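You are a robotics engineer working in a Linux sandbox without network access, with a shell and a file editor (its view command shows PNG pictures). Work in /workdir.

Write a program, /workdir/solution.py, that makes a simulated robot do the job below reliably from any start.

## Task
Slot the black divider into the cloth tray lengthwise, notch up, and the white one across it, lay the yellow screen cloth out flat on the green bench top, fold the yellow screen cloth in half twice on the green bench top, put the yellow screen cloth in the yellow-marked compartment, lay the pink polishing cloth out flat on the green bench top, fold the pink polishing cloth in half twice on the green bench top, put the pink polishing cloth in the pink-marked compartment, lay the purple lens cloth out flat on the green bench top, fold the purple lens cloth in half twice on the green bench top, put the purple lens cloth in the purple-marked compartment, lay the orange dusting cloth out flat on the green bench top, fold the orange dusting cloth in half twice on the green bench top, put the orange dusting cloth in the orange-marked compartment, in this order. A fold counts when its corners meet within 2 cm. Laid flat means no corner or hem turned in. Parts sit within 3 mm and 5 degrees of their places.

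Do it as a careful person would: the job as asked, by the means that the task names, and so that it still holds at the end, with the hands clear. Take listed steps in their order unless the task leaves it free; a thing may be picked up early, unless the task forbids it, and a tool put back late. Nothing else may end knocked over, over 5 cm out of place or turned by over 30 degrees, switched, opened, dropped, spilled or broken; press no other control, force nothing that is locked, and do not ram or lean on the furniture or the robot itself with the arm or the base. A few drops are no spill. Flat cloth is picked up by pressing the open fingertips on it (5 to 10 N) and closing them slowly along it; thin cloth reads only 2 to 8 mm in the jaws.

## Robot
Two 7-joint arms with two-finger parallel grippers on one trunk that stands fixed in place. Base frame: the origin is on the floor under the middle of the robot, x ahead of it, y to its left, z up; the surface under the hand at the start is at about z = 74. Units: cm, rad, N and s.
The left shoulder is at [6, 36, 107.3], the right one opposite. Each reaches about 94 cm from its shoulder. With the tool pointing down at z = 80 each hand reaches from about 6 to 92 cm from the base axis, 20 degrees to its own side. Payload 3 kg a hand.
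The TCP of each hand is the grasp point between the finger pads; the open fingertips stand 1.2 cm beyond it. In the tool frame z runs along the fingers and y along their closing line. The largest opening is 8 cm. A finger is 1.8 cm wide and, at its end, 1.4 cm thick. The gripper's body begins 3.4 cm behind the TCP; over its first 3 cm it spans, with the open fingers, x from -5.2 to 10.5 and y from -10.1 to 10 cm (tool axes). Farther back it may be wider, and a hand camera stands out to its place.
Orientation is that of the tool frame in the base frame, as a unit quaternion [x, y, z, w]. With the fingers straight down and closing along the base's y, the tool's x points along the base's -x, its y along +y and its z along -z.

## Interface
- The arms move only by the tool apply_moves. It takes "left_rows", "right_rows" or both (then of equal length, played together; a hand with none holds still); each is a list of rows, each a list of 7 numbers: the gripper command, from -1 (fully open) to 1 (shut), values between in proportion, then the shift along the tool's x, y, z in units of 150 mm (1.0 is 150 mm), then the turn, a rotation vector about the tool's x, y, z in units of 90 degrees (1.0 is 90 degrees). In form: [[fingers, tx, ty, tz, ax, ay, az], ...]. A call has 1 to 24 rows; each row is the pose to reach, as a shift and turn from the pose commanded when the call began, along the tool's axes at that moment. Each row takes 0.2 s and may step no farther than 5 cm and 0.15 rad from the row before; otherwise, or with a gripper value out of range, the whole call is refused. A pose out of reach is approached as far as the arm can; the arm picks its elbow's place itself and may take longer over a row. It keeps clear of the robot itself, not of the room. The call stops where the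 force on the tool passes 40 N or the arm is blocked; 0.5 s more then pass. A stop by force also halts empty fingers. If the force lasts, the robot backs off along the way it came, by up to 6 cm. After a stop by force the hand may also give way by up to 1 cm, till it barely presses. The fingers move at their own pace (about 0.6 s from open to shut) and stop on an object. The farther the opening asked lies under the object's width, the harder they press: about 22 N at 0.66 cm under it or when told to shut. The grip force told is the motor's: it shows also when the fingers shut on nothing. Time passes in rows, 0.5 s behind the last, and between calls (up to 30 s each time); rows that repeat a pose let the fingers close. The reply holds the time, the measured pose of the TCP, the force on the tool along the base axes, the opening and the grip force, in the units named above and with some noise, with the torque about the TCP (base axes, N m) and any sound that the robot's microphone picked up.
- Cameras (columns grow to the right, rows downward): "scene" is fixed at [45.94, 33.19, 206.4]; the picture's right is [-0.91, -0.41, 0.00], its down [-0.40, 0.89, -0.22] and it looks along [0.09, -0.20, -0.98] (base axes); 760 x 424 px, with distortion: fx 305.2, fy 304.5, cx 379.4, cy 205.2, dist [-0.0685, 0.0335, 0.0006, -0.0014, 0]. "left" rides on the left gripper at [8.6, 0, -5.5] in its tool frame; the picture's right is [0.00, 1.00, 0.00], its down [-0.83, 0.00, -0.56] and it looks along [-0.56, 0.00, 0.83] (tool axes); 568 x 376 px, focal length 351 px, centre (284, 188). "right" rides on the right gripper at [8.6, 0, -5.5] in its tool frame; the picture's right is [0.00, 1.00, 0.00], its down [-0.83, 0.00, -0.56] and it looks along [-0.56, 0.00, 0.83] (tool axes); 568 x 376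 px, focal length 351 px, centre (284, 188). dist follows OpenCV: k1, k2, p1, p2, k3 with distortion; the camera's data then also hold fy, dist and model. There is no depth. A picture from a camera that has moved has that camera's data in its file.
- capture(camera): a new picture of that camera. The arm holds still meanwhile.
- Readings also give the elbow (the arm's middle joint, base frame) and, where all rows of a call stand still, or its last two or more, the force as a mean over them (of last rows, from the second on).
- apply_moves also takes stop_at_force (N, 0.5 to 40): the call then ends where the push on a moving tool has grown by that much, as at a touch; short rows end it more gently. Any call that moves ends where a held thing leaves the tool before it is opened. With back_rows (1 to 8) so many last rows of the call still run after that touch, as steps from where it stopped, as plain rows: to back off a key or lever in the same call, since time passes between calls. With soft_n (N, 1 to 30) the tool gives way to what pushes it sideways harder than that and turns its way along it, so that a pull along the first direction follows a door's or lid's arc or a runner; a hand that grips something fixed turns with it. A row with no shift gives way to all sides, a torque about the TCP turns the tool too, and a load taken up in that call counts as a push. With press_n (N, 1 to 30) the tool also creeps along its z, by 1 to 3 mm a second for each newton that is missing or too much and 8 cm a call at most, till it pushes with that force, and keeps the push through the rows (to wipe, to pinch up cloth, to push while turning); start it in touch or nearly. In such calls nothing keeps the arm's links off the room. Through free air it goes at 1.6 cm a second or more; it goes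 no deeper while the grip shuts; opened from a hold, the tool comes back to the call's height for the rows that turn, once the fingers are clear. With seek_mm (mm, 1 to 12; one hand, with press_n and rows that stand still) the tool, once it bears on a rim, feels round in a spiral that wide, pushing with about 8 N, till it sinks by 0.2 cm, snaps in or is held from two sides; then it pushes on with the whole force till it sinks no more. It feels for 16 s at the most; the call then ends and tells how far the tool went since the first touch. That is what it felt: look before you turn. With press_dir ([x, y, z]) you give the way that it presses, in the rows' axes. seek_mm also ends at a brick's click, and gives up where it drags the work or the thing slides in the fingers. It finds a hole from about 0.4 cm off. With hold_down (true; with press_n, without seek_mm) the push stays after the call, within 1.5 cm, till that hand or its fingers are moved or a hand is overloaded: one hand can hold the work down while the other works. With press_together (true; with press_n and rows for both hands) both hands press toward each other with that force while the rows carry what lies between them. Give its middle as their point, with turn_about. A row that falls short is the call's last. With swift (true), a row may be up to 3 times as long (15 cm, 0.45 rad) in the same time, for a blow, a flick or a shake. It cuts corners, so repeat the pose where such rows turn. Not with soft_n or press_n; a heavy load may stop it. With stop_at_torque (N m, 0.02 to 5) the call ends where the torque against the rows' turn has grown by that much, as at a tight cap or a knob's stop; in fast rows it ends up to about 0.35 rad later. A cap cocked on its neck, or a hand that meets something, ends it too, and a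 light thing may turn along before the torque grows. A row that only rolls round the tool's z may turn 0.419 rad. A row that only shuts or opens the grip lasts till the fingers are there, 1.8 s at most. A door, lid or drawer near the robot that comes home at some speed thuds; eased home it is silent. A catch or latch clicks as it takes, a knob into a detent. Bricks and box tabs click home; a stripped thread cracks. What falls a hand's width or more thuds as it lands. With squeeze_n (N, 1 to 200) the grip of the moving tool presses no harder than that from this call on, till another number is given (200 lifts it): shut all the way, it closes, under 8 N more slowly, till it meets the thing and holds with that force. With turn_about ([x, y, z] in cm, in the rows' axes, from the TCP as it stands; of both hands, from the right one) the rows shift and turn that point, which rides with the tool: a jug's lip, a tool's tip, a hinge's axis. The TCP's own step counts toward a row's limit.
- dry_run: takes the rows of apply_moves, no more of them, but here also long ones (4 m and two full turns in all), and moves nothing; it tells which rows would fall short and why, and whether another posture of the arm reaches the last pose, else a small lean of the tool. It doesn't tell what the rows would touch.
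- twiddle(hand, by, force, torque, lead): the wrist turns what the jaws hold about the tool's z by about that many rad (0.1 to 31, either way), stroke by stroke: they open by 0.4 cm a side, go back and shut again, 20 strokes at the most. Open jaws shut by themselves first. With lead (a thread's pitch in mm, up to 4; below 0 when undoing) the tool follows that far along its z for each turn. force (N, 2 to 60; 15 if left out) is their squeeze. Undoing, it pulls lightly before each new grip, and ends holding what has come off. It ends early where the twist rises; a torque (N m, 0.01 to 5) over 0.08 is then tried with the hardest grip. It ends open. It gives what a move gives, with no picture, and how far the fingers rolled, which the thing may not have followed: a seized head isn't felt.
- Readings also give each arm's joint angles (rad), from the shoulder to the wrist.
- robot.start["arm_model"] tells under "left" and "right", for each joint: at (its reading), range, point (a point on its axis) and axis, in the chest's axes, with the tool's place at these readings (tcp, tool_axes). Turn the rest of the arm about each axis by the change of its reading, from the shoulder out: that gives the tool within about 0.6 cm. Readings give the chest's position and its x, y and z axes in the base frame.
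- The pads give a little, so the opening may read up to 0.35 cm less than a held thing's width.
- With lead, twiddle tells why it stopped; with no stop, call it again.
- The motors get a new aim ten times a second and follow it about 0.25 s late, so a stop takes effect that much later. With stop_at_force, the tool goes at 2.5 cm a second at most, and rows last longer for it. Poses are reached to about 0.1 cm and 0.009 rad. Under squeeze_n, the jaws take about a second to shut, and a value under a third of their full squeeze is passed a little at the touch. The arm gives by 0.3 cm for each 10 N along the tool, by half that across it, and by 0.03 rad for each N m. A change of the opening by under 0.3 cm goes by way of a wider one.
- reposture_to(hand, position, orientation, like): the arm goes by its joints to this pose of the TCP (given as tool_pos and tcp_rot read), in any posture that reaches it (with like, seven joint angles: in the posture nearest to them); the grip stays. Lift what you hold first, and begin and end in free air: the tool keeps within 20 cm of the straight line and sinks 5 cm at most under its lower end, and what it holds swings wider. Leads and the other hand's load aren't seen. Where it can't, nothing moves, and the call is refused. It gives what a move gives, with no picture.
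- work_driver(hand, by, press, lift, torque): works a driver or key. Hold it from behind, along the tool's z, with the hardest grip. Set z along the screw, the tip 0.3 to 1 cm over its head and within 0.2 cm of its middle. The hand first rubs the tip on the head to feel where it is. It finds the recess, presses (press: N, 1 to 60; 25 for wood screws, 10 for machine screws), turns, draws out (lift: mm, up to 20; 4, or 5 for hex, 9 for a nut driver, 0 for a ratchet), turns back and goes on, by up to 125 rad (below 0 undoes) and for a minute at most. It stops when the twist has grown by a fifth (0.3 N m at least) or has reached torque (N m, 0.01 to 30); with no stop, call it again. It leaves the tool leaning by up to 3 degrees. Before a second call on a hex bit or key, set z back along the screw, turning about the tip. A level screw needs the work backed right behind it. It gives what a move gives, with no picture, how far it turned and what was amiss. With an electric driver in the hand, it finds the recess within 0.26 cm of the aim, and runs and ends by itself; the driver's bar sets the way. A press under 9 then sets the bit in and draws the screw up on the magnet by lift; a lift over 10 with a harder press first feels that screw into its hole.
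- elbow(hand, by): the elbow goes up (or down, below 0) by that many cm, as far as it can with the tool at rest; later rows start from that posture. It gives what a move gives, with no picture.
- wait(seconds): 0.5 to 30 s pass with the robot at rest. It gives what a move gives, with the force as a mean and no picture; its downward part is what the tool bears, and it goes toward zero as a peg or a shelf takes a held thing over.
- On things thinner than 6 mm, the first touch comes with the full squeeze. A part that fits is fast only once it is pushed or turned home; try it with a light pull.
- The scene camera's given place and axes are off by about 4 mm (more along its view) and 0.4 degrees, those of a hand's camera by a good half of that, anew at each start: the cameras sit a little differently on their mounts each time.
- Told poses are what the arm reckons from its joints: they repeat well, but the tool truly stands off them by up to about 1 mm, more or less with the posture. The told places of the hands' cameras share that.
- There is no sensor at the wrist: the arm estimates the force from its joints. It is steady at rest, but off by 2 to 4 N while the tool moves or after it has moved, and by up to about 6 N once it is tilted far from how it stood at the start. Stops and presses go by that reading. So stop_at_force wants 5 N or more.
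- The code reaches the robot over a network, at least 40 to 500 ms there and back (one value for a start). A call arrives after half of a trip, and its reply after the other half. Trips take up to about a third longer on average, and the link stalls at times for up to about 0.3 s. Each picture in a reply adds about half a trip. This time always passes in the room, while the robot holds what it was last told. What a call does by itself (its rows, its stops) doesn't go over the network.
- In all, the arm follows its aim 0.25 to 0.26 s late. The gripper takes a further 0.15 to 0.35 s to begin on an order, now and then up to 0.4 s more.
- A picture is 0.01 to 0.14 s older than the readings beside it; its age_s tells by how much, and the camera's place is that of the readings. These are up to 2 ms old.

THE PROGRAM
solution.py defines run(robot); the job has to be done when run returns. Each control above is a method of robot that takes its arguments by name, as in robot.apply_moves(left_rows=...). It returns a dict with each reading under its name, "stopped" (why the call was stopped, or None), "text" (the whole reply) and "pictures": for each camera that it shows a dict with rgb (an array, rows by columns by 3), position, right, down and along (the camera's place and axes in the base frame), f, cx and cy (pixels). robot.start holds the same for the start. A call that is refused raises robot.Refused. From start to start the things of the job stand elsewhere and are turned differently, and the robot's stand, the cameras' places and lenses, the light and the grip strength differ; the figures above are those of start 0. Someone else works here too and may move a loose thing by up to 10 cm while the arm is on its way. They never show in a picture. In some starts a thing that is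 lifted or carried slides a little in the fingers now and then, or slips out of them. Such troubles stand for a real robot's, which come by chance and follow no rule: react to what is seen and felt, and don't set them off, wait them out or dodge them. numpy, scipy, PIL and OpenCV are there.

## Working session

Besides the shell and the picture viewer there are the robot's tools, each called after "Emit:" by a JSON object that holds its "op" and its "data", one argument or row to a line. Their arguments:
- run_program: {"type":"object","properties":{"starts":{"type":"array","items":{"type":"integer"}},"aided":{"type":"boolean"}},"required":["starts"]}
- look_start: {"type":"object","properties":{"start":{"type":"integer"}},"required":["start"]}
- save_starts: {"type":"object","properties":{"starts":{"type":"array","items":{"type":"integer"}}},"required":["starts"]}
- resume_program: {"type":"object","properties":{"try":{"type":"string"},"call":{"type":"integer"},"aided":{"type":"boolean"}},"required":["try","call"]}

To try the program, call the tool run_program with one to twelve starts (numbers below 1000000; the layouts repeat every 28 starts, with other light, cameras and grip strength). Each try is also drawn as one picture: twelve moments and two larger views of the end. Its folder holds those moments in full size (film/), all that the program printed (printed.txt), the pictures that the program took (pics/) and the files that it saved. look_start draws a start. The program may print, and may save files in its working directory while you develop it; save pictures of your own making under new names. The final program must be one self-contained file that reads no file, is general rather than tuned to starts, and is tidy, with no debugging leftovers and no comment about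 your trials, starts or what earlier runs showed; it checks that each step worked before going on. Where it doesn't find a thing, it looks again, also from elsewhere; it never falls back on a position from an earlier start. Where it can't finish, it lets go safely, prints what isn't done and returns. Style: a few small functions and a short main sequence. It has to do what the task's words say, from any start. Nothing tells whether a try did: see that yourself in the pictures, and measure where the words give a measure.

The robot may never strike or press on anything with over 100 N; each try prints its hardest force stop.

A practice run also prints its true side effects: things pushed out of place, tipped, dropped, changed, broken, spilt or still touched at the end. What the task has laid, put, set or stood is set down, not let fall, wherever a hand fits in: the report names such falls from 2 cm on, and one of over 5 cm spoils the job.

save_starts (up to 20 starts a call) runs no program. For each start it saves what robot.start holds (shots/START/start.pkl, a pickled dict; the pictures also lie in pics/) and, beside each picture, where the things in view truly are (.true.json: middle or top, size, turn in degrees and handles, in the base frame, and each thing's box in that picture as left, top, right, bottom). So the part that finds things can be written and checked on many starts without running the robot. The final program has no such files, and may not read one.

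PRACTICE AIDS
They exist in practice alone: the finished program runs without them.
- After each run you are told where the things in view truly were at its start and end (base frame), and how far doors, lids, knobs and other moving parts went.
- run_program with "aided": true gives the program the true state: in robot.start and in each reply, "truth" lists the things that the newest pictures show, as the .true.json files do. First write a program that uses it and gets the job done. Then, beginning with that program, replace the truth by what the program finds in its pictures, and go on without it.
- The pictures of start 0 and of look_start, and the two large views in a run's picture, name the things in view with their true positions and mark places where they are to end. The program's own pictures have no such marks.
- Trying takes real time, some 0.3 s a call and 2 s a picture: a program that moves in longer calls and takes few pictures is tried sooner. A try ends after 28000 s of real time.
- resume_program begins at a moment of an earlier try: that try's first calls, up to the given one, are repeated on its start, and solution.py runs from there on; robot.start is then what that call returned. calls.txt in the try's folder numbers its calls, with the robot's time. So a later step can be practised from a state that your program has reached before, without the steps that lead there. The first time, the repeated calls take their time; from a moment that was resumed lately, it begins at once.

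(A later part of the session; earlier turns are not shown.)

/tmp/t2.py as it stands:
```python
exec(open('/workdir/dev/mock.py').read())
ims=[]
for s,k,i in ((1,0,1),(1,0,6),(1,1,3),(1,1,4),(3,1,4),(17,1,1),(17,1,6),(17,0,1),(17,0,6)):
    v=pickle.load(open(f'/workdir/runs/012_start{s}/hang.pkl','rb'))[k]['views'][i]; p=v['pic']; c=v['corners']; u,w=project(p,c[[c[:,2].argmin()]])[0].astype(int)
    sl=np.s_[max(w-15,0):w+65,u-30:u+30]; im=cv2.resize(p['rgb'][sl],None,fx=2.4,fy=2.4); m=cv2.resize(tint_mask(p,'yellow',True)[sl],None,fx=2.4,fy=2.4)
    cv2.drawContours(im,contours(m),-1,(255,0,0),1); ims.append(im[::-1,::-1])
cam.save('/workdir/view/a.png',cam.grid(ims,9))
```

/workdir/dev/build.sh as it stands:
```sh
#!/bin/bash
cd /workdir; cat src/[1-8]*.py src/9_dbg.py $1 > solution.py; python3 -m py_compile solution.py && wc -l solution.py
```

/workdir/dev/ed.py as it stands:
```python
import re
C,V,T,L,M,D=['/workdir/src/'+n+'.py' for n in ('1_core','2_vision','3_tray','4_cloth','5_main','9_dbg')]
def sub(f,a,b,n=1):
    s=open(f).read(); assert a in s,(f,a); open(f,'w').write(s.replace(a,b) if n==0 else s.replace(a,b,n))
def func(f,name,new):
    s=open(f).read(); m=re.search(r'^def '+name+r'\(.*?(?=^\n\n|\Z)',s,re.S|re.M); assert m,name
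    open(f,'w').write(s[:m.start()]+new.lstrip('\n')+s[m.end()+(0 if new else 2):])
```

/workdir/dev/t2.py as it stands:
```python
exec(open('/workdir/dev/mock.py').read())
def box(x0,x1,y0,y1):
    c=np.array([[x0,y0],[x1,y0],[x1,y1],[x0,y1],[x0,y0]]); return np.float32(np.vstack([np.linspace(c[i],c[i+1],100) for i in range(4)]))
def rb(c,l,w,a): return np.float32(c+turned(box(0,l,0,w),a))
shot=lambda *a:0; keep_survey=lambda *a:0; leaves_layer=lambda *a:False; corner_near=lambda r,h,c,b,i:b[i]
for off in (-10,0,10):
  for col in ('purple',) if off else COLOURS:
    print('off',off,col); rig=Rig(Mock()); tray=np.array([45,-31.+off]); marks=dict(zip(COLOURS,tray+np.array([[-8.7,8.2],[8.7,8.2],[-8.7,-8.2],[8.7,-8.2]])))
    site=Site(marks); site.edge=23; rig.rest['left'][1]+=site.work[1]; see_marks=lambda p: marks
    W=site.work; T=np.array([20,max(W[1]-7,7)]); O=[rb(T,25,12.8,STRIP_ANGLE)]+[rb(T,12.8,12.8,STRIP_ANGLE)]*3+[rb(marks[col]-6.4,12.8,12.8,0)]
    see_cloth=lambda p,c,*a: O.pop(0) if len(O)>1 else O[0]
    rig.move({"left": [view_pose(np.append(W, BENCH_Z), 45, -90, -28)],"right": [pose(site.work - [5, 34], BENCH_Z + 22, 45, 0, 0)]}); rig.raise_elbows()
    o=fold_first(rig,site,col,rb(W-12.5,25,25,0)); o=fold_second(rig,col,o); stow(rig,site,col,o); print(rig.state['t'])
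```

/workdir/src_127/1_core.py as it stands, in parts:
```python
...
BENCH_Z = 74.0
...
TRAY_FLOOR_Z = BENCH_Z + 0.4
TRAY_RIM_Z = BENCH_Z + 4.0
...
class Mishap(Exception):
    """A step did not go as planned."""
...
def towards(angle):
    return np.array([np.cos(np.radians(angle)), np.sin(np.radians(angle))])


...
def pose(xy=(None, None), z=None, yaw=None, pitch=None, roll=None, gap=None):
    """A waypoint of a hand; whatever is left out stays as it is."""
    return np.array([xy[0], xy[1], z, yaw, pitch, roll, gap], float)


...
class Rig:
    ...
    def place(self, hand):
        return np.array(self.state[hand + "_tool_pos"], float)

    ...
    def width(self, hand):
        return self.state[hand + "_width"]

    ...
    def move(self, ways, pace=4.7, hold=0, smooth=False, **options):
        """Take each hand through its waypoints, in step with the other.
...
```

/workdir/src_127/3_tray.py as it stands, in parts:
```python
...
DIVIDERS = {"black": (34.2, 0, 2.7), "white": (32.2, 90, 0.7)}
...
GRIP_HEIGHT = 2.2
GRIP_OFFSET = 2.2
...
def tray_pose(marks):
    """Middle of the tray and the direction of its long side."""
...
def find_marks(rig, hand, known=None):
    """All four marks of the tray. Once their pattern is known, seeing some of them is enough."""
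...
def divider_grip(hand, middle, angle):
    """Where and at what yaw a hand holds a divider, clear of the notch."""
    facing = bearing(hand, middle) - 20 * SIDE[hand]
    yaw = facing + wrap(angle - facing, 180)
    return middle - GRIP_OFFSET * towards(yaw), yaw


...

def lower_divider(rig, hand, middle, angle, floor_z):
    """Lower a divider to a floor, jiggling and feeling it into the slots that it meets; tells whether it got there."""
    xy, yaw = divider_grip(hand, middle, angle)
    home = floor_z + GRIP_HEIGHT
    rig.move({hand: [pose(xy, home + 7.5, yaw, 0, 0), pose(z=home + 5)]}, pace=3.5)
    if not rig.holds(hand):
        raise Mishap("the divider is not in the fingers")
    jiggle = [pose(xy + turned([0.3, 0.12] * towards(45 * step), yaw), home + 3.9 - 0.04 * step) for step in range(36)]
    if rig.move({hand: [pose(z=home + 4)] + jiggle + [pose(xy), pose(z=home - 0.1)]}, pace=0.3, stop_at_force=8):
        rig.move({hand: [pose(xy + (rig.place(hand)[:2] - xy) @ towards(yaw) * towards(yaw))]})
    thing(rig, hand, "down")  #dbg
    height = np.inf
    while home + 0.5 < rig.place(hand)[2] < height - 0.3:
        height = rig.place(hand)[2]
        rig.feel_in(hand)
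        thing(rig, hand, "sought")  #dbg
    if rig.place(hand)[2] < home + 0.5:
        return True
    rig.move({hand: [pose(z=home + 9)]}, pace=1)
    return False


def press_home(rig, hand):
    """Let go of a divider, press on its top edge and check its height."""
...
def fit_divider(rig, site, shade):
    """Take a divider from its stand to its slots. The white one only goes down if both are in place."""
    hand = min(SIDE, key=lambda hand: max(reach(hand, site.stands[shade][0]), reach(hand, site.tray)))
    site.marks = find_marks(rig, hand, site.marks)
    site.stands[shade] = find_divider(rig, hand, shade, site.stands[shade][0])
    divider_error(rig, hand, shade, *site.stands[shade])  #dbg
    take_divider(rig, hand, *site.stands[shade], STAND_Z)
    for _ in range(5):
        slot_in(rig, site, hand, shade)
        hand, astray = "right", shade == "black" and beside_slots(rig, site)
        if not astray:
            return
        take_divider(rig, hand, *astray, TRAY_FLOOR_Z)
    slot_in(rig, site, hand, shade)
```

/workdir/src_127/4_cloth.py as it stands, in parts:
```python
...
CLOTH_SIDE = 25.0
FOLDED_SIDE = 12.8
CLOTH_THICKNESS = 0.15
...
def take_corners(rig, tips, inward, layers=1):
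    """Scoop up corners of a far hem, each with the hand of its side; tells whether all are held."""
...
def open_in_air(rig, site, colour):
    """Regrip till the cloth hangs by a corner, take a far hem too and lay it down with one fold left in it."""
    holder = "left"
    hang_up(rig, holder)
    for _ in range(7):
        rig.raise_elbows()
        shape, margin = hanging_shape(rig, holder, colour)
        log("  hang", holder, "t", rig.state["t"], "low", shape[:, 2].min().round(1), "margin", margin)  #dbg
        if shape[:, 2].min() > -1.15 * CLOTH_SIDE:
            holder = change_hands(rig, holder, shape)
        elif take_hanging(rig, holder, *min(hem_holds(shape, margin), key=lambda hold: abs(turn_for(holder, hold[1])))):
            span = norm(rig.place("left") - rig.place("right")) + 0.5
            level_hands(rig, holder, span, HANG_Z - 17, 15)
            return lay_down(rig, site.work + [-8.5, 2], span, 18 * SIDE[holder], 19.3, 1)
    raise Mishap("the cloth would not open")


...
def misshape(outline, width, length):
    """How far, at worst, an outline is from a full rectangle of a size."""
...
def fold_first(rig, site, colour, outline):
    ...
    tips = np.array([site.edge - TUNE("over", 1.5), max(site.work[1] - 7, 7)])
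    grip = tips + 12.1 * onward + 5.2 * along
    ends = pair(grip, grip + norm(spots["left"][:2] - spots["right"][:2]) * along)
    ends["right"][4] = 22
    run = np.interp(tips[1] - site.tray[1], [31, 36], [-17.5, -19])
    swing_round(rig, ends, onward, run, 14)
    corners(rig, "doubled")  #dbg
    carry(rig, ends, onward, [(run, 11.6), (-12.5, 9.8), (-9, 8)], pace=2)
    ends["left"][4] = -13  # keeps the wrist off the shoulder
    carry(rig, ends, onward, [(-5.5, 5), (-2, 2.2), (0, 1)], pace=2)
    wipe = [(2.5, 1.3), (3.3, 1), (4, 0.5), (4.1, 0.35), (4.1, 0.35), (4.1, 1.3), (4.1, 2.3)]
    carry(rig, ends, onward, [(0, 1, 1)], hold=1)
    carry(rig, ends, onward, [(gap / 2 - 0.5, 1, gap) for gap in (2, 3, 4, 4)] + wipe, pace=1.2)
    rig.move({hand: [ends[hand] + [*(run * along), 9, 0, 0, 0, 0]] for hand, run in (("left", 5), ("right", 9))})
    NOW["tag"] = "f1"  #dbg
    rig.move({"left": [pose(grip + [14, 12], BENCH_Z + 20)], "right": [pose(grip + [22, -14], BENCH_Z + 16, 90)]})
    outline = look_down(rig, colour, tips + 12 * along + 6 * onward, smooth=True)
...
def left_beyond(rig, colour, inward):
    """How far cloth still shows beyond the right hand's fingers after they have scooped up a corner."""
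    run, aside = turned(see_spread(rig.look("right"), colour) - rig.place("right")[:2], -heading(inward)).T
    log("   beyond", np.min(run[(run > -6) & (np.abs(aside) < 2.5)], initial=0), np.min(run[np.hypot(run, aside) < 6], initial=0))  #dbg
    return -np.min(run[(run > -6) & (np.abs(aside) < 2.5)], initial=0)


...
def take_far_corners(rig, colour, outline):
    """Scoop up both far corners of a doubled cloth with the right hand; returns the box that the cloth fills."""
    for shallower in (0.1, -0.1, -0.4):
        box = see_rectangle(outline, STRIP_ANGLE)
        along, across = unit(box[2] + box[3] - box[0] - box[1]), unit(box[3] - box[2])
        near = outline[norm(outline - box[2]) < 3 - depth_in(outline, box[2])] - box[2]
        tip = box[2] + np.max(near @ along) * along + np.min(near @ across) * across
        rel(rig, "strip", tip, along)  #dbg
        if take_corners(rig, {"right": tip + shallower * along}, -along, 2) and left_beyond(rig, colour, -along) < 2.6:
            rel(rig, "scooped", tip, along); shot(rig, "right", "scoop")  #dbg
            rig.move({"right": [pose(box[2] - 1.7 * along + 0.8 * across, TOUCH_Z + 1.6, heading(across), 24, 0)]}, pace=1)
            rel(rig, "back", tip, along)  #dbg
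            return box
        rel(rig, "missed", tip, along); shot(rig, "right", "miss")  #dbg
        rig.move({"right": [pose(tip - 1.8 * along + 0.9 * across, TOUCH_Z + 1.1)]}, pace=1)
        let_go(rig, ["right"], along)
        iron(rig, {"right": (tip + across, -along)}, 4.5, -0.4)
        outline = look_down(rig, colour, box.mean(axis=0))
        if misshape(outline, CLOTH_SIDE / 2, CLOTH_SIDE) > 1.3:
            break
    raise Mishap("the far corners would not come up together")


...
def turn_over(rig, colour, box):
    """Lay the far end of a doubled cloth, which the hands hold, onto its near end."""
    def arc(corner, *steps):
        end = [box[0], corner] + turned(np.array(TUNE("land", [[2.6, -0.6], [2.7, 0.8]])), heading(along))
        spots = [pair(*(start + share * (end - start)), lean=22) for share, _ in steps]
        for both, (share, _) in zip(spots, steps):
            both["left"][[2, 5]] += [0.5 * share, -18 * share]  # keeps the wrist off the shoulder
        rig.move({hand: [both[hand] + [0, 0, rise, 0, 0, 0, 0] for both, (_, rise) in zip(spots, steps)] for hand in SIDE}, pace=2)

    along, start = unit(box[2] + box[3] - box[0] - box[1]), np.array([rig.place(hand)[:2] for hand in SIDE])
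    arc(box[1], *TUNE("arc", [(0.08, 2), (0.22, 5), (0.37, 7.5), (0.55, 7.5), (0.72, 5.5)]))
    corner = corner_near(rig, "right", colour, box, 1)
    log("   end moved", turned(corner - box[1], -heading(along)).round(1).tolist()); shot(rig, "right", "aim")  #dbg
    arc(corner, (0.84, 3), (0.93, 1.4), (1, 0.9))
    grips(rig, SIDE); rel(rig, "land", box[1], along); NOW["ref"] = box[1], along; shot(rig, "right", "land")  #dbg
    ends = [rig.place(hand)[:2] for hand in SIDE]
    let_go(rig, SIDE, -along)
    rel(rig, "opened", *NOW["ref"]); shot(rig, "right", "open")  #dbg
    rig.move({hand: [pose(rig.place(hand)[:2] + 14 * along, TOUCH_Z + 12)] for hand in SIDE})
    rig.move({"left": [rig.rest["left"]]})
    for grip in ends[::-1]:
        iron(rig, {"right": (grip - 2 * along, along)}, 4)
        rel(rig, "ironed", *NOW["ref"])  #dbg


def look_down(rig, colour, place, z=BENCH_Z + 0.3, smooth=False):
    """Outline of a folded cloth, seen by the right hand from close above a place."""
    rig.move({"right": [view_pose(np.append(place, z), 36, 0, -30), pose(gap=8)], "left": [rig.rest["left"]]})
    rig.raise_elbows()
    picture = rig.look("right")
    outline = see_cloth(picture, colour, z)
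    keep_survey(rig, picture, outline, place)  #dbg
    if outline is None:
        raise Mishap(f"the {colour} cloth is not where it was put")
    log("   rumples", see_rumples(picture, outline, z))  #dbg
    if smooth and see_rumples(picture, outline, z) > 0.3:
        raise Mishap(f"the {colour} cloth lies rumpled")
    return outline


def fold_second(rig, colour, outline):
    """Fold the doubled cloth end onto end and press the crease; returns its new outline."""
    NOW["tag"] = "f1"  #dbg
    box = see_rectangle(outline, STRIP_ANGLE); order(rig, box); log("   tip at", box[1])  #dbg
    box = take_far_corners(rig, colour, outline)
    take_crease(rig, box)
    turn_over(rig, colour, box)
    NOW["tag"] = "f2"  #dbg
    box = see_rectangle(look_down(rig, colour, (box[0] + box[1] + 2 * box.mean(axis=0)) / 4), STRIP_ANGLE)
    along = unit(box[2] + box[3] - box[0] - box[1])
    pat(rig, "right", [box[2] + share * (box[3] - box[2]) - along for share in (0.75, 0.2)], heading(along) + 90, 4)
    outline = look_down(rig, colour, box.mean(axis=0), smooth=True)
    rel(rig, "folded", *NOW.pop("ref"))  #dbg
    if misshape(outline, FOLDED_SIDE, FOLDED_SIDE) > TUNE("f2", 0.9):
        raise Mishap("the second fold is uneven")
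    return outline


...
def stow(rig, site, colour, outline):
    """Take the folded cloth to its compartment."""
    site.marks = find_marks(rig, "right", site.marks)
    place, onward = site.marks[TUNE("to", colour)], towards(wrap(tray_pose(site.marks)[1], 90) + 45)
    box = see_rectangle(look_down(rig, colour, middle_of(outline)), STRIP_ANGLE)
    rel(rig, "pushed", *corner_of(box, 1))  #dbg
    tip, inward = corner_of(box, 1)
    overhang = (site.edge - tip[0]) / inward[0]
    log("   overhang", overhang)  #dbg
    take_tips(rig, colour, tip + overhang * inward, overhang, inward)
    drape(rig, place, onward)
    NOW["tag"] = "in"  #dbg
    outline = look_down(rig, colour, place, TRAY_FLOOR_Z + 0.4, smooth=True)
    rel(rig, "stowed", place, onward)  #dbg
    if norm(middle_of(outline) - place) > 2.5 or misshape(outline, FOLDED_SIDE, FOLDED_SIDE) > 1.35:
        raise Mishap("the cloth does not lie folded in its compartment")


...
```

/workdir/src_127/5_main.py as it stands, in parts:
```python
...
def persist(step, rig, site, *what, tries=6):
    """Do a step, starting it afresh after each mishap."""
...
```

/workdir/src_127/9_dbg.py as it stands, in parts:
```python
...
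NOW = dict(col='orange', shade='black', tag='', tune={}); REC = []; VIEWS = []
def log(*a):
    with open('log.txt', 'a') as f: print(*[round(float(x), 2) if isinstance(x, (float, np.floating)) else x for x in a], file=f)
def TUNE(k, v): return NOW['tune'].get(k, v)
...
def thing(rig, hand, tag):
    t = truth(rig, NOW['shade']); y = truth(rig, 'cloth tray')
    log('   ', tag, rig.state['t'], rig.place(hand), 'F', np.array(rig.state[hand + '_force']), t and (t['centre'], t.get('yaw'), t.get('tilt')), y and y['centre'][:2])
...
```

```bash
cd /workdir && python3 - <<'EOF'
exec(open('/workdir/dev/ed.py').read())
sub(L,'ends["left"][4] = -13','ends["left"][4] = -7')
sub(L,'[[2.6, -0.6], [2.7, 0.8]]','[[2.95, -0.7], [3.05, 0.5]]')
sub(L,'''        if take_corners(rig, {"right": tip + shallower * along}, -along, 2) and left_beyond(rig, colour, -along) < 2.6:
''','''        held = take_corners(rig, {"right": tip + shallower * along}, -along, 2)
        if held and rig.width("right") > 1.4 * CLOTH_THICKNESS and left_beyond(rig, colour, -along) < 2.6:
''')
sub(L,'FOLDED_SIDE = 12.8','FOLDED_SIZE = (12.6, 13.1)')
sub(L,'misshape(outline, FOLDED_SIDE, FOLDED_SIDE) > TUNE("f2", 0.9)','misshape(outline, *FOLDED_SIZE) > tolerance')
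sub(L,'misshape(outline, FOLDED_SIDE, FOLDED_SIDE) > 1.35','misshape(outline, *FOLDED_SIZE) > 1.45')
sub(L,'def fold_second(rig, colour, outline):','def fold_second(rig, colour, outline, tolerance=0.68):')
sub(L,'outline, z) > 0.3:','outline, z) > 0.4:')
sub(L,'for _ in range(7):','for _ in range(5):')
func(T,'slot_in','''
def stand_on_bench(rig, site, hand):
    """Stand the divider that a hand holds on its edge in the work area, loose between the fingers; returns its place."""
    xy, yaw = divider_grip(hand, site.work - [0, 10], 0)
    rig.move({hand: [pose(z=TRAY_RIM_Z + 8), pose(xy, yaw=yaw, pitch=0, roll=0), pose(z=BENCH_Z + 6)]}, pace=3.5)
    rig.move({hand: [pose(z=BENCH_Z + GRIP_HEIGHT - 0.5)]}, pace=0.3, stop_at_force=8)
    rig.move({hand: [pose(gap=0.8), pose(), pose(), pose(z=BENCH_Z + GRIP_HEIGHT)]}, pace=0.5)
    thing(rig, hand, "stood")  #dbg
    return xy + GRIP_OFFSET * towards(yaw), yaw


def slot_in(rig, site, hand, shade):
    """Set the divider that a hand holds into the tray; if it will not go in, renew the grip on the bench."""
    for _ in range(3):
        tray, angle = tray_pose(site.marks)
        log("  tray", tray, angle)  #dbg
        if lower_divider(rig, hand, tray, angle + DIVIDERS[shade][1]):
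            return press_home(rig, hand)
        stand_on_bench(rig, site, hand)
        rig.move({hand: [pose(gap=0), pose(), pose(), pose(z=TRAY_RIM_Z + 6)]}, pace=2)
        site.marks = find_marks(rig, hand, site.marks)
    site.stands[shade] = stand_on_bench(rig, site, hand)
    rig.move({hand: [pose(gap=3), pose(), pose(), pose(z=BENCH_Z + 14)]})
    raise Mishap(f"the {shade} divider would not go in")
''')
sub(T,'def lower_divider(rig, hand, middle, angle, floor_z):','def lower_divider(rig, hand, middle, angle):')
sub(T,'''Lower a divider to a floor, jiggling and feeling it into the slots that it meets; tells whether it got there.''','''Lower a divider into the tray, jiggling and feeling it into its slots; tells whether it reached the floor.''')
sub(T,'home = floor_z + GRIP_HEIGHT','home = TRAY_FLOOR_Z + GRIP_HEIGHT')
EOF
cat > dev/m8.py <<'EOF'
NOW['tune'].update(first=2, steps=6)
LIMIT = 1230
_lay = lay_flat
def lay_flat(rig, site, colour):
    if rig.state['t'] > LIMIT - 310: raise Exception('time')
    return _lay(rig, site, colour)
_sv = survey
def survey(rig, *a):
    if rig.state['t'] > LIMIT - 140: raise Exception('time')
    return _sv(rig, *a)
_to = turn_over
def turn_over(rig, *a):
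    NOW['ab'] = NOW.get('ab', int(np.sum(rig.robot.start['pictures']['left']['rgb'][:20, :20], dtype=int))) + 1
    NOW['tune'].pop('arc', 0); NOW['tune'].pop('land', 0); NOW['tune'].pop('last', 0)
    if NOW['ab'] % 2: NOW['tune'].update(arc=[(0.08, 2), (0.22, 5), (0.37, 7.5), (0.52, 7), (0.66, 5.2)], last=[(0.78, 3), (0.88, 1.5), (1, 0.9)], land=[[2.6, -0.7], [2.7, 0.5]])
    log('   variant', 'AB'[NOW['ab'] % 2])
    return _to(rig, *a)
_cw = clear_work_area
def clear_work_area(rig, site):
    _cw(rig, site)
    if abs(site.stands['black'][0] - [67.7, 8.5]).max() < 0.4: persist(fit_divider, rig, site, 'black')
EOF
python3 - <<'EOF'
exec(open('/workdir/dev/ed.py').read())
sub(L,'arc(corner, (0.84, 3), (0.93, 1.4), (1, 0.9))','arc(corner, *TUNE("last", [(0.84, 3), (0.93, 1.4), (1, 0.9)]))')
EOF
bash dev/build.sh; python3 dev/t2.py 2>&1 | grep -E -A3 "Error|Trace|Mishap" | cut -c1-150 | head; grep -n "width" dev/mock.py | head -5; bash dev/build.sh dev/m8.py
```

```text
1497 solution.py
Traceback (most recent call last):
  File "/workdir/dev/t2.py", line 13, in <module>
    o=fold_first(rig,site,col,rb(W-12.5,25,25,0)); o=fold_second(rig,col,o); stow(rig,site,col,o); print(rig.state['t'])
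                                                     ~~~~~~~~~~~^^^^^^^^^^^
--
Mishap: the far corners would not come up together
24:            st[h+'_tool_pos']=p; st[h+'_tcp_rot']=Rot.from_matrix(R).as_quat(); st[h+'_joint angles']=q; st[h+'_width']=max(0.2,4*(1-rows[-1][0]))
1518 solution.py
```

```bash
cd /workdir && sed -i 's/max(0.2,4\*/max(0.24,4*/' dev/mock.py; bash dev/build.sh; python3 dev/t2.py 2>&1 | grep -E -A3 "Error|Trace|Mishap" | cut -c1-150 | head; bash dev/build.sh dev/m8.py; cp -r src src_128
```

```text
1497 solution.py
1518 solution.py
```

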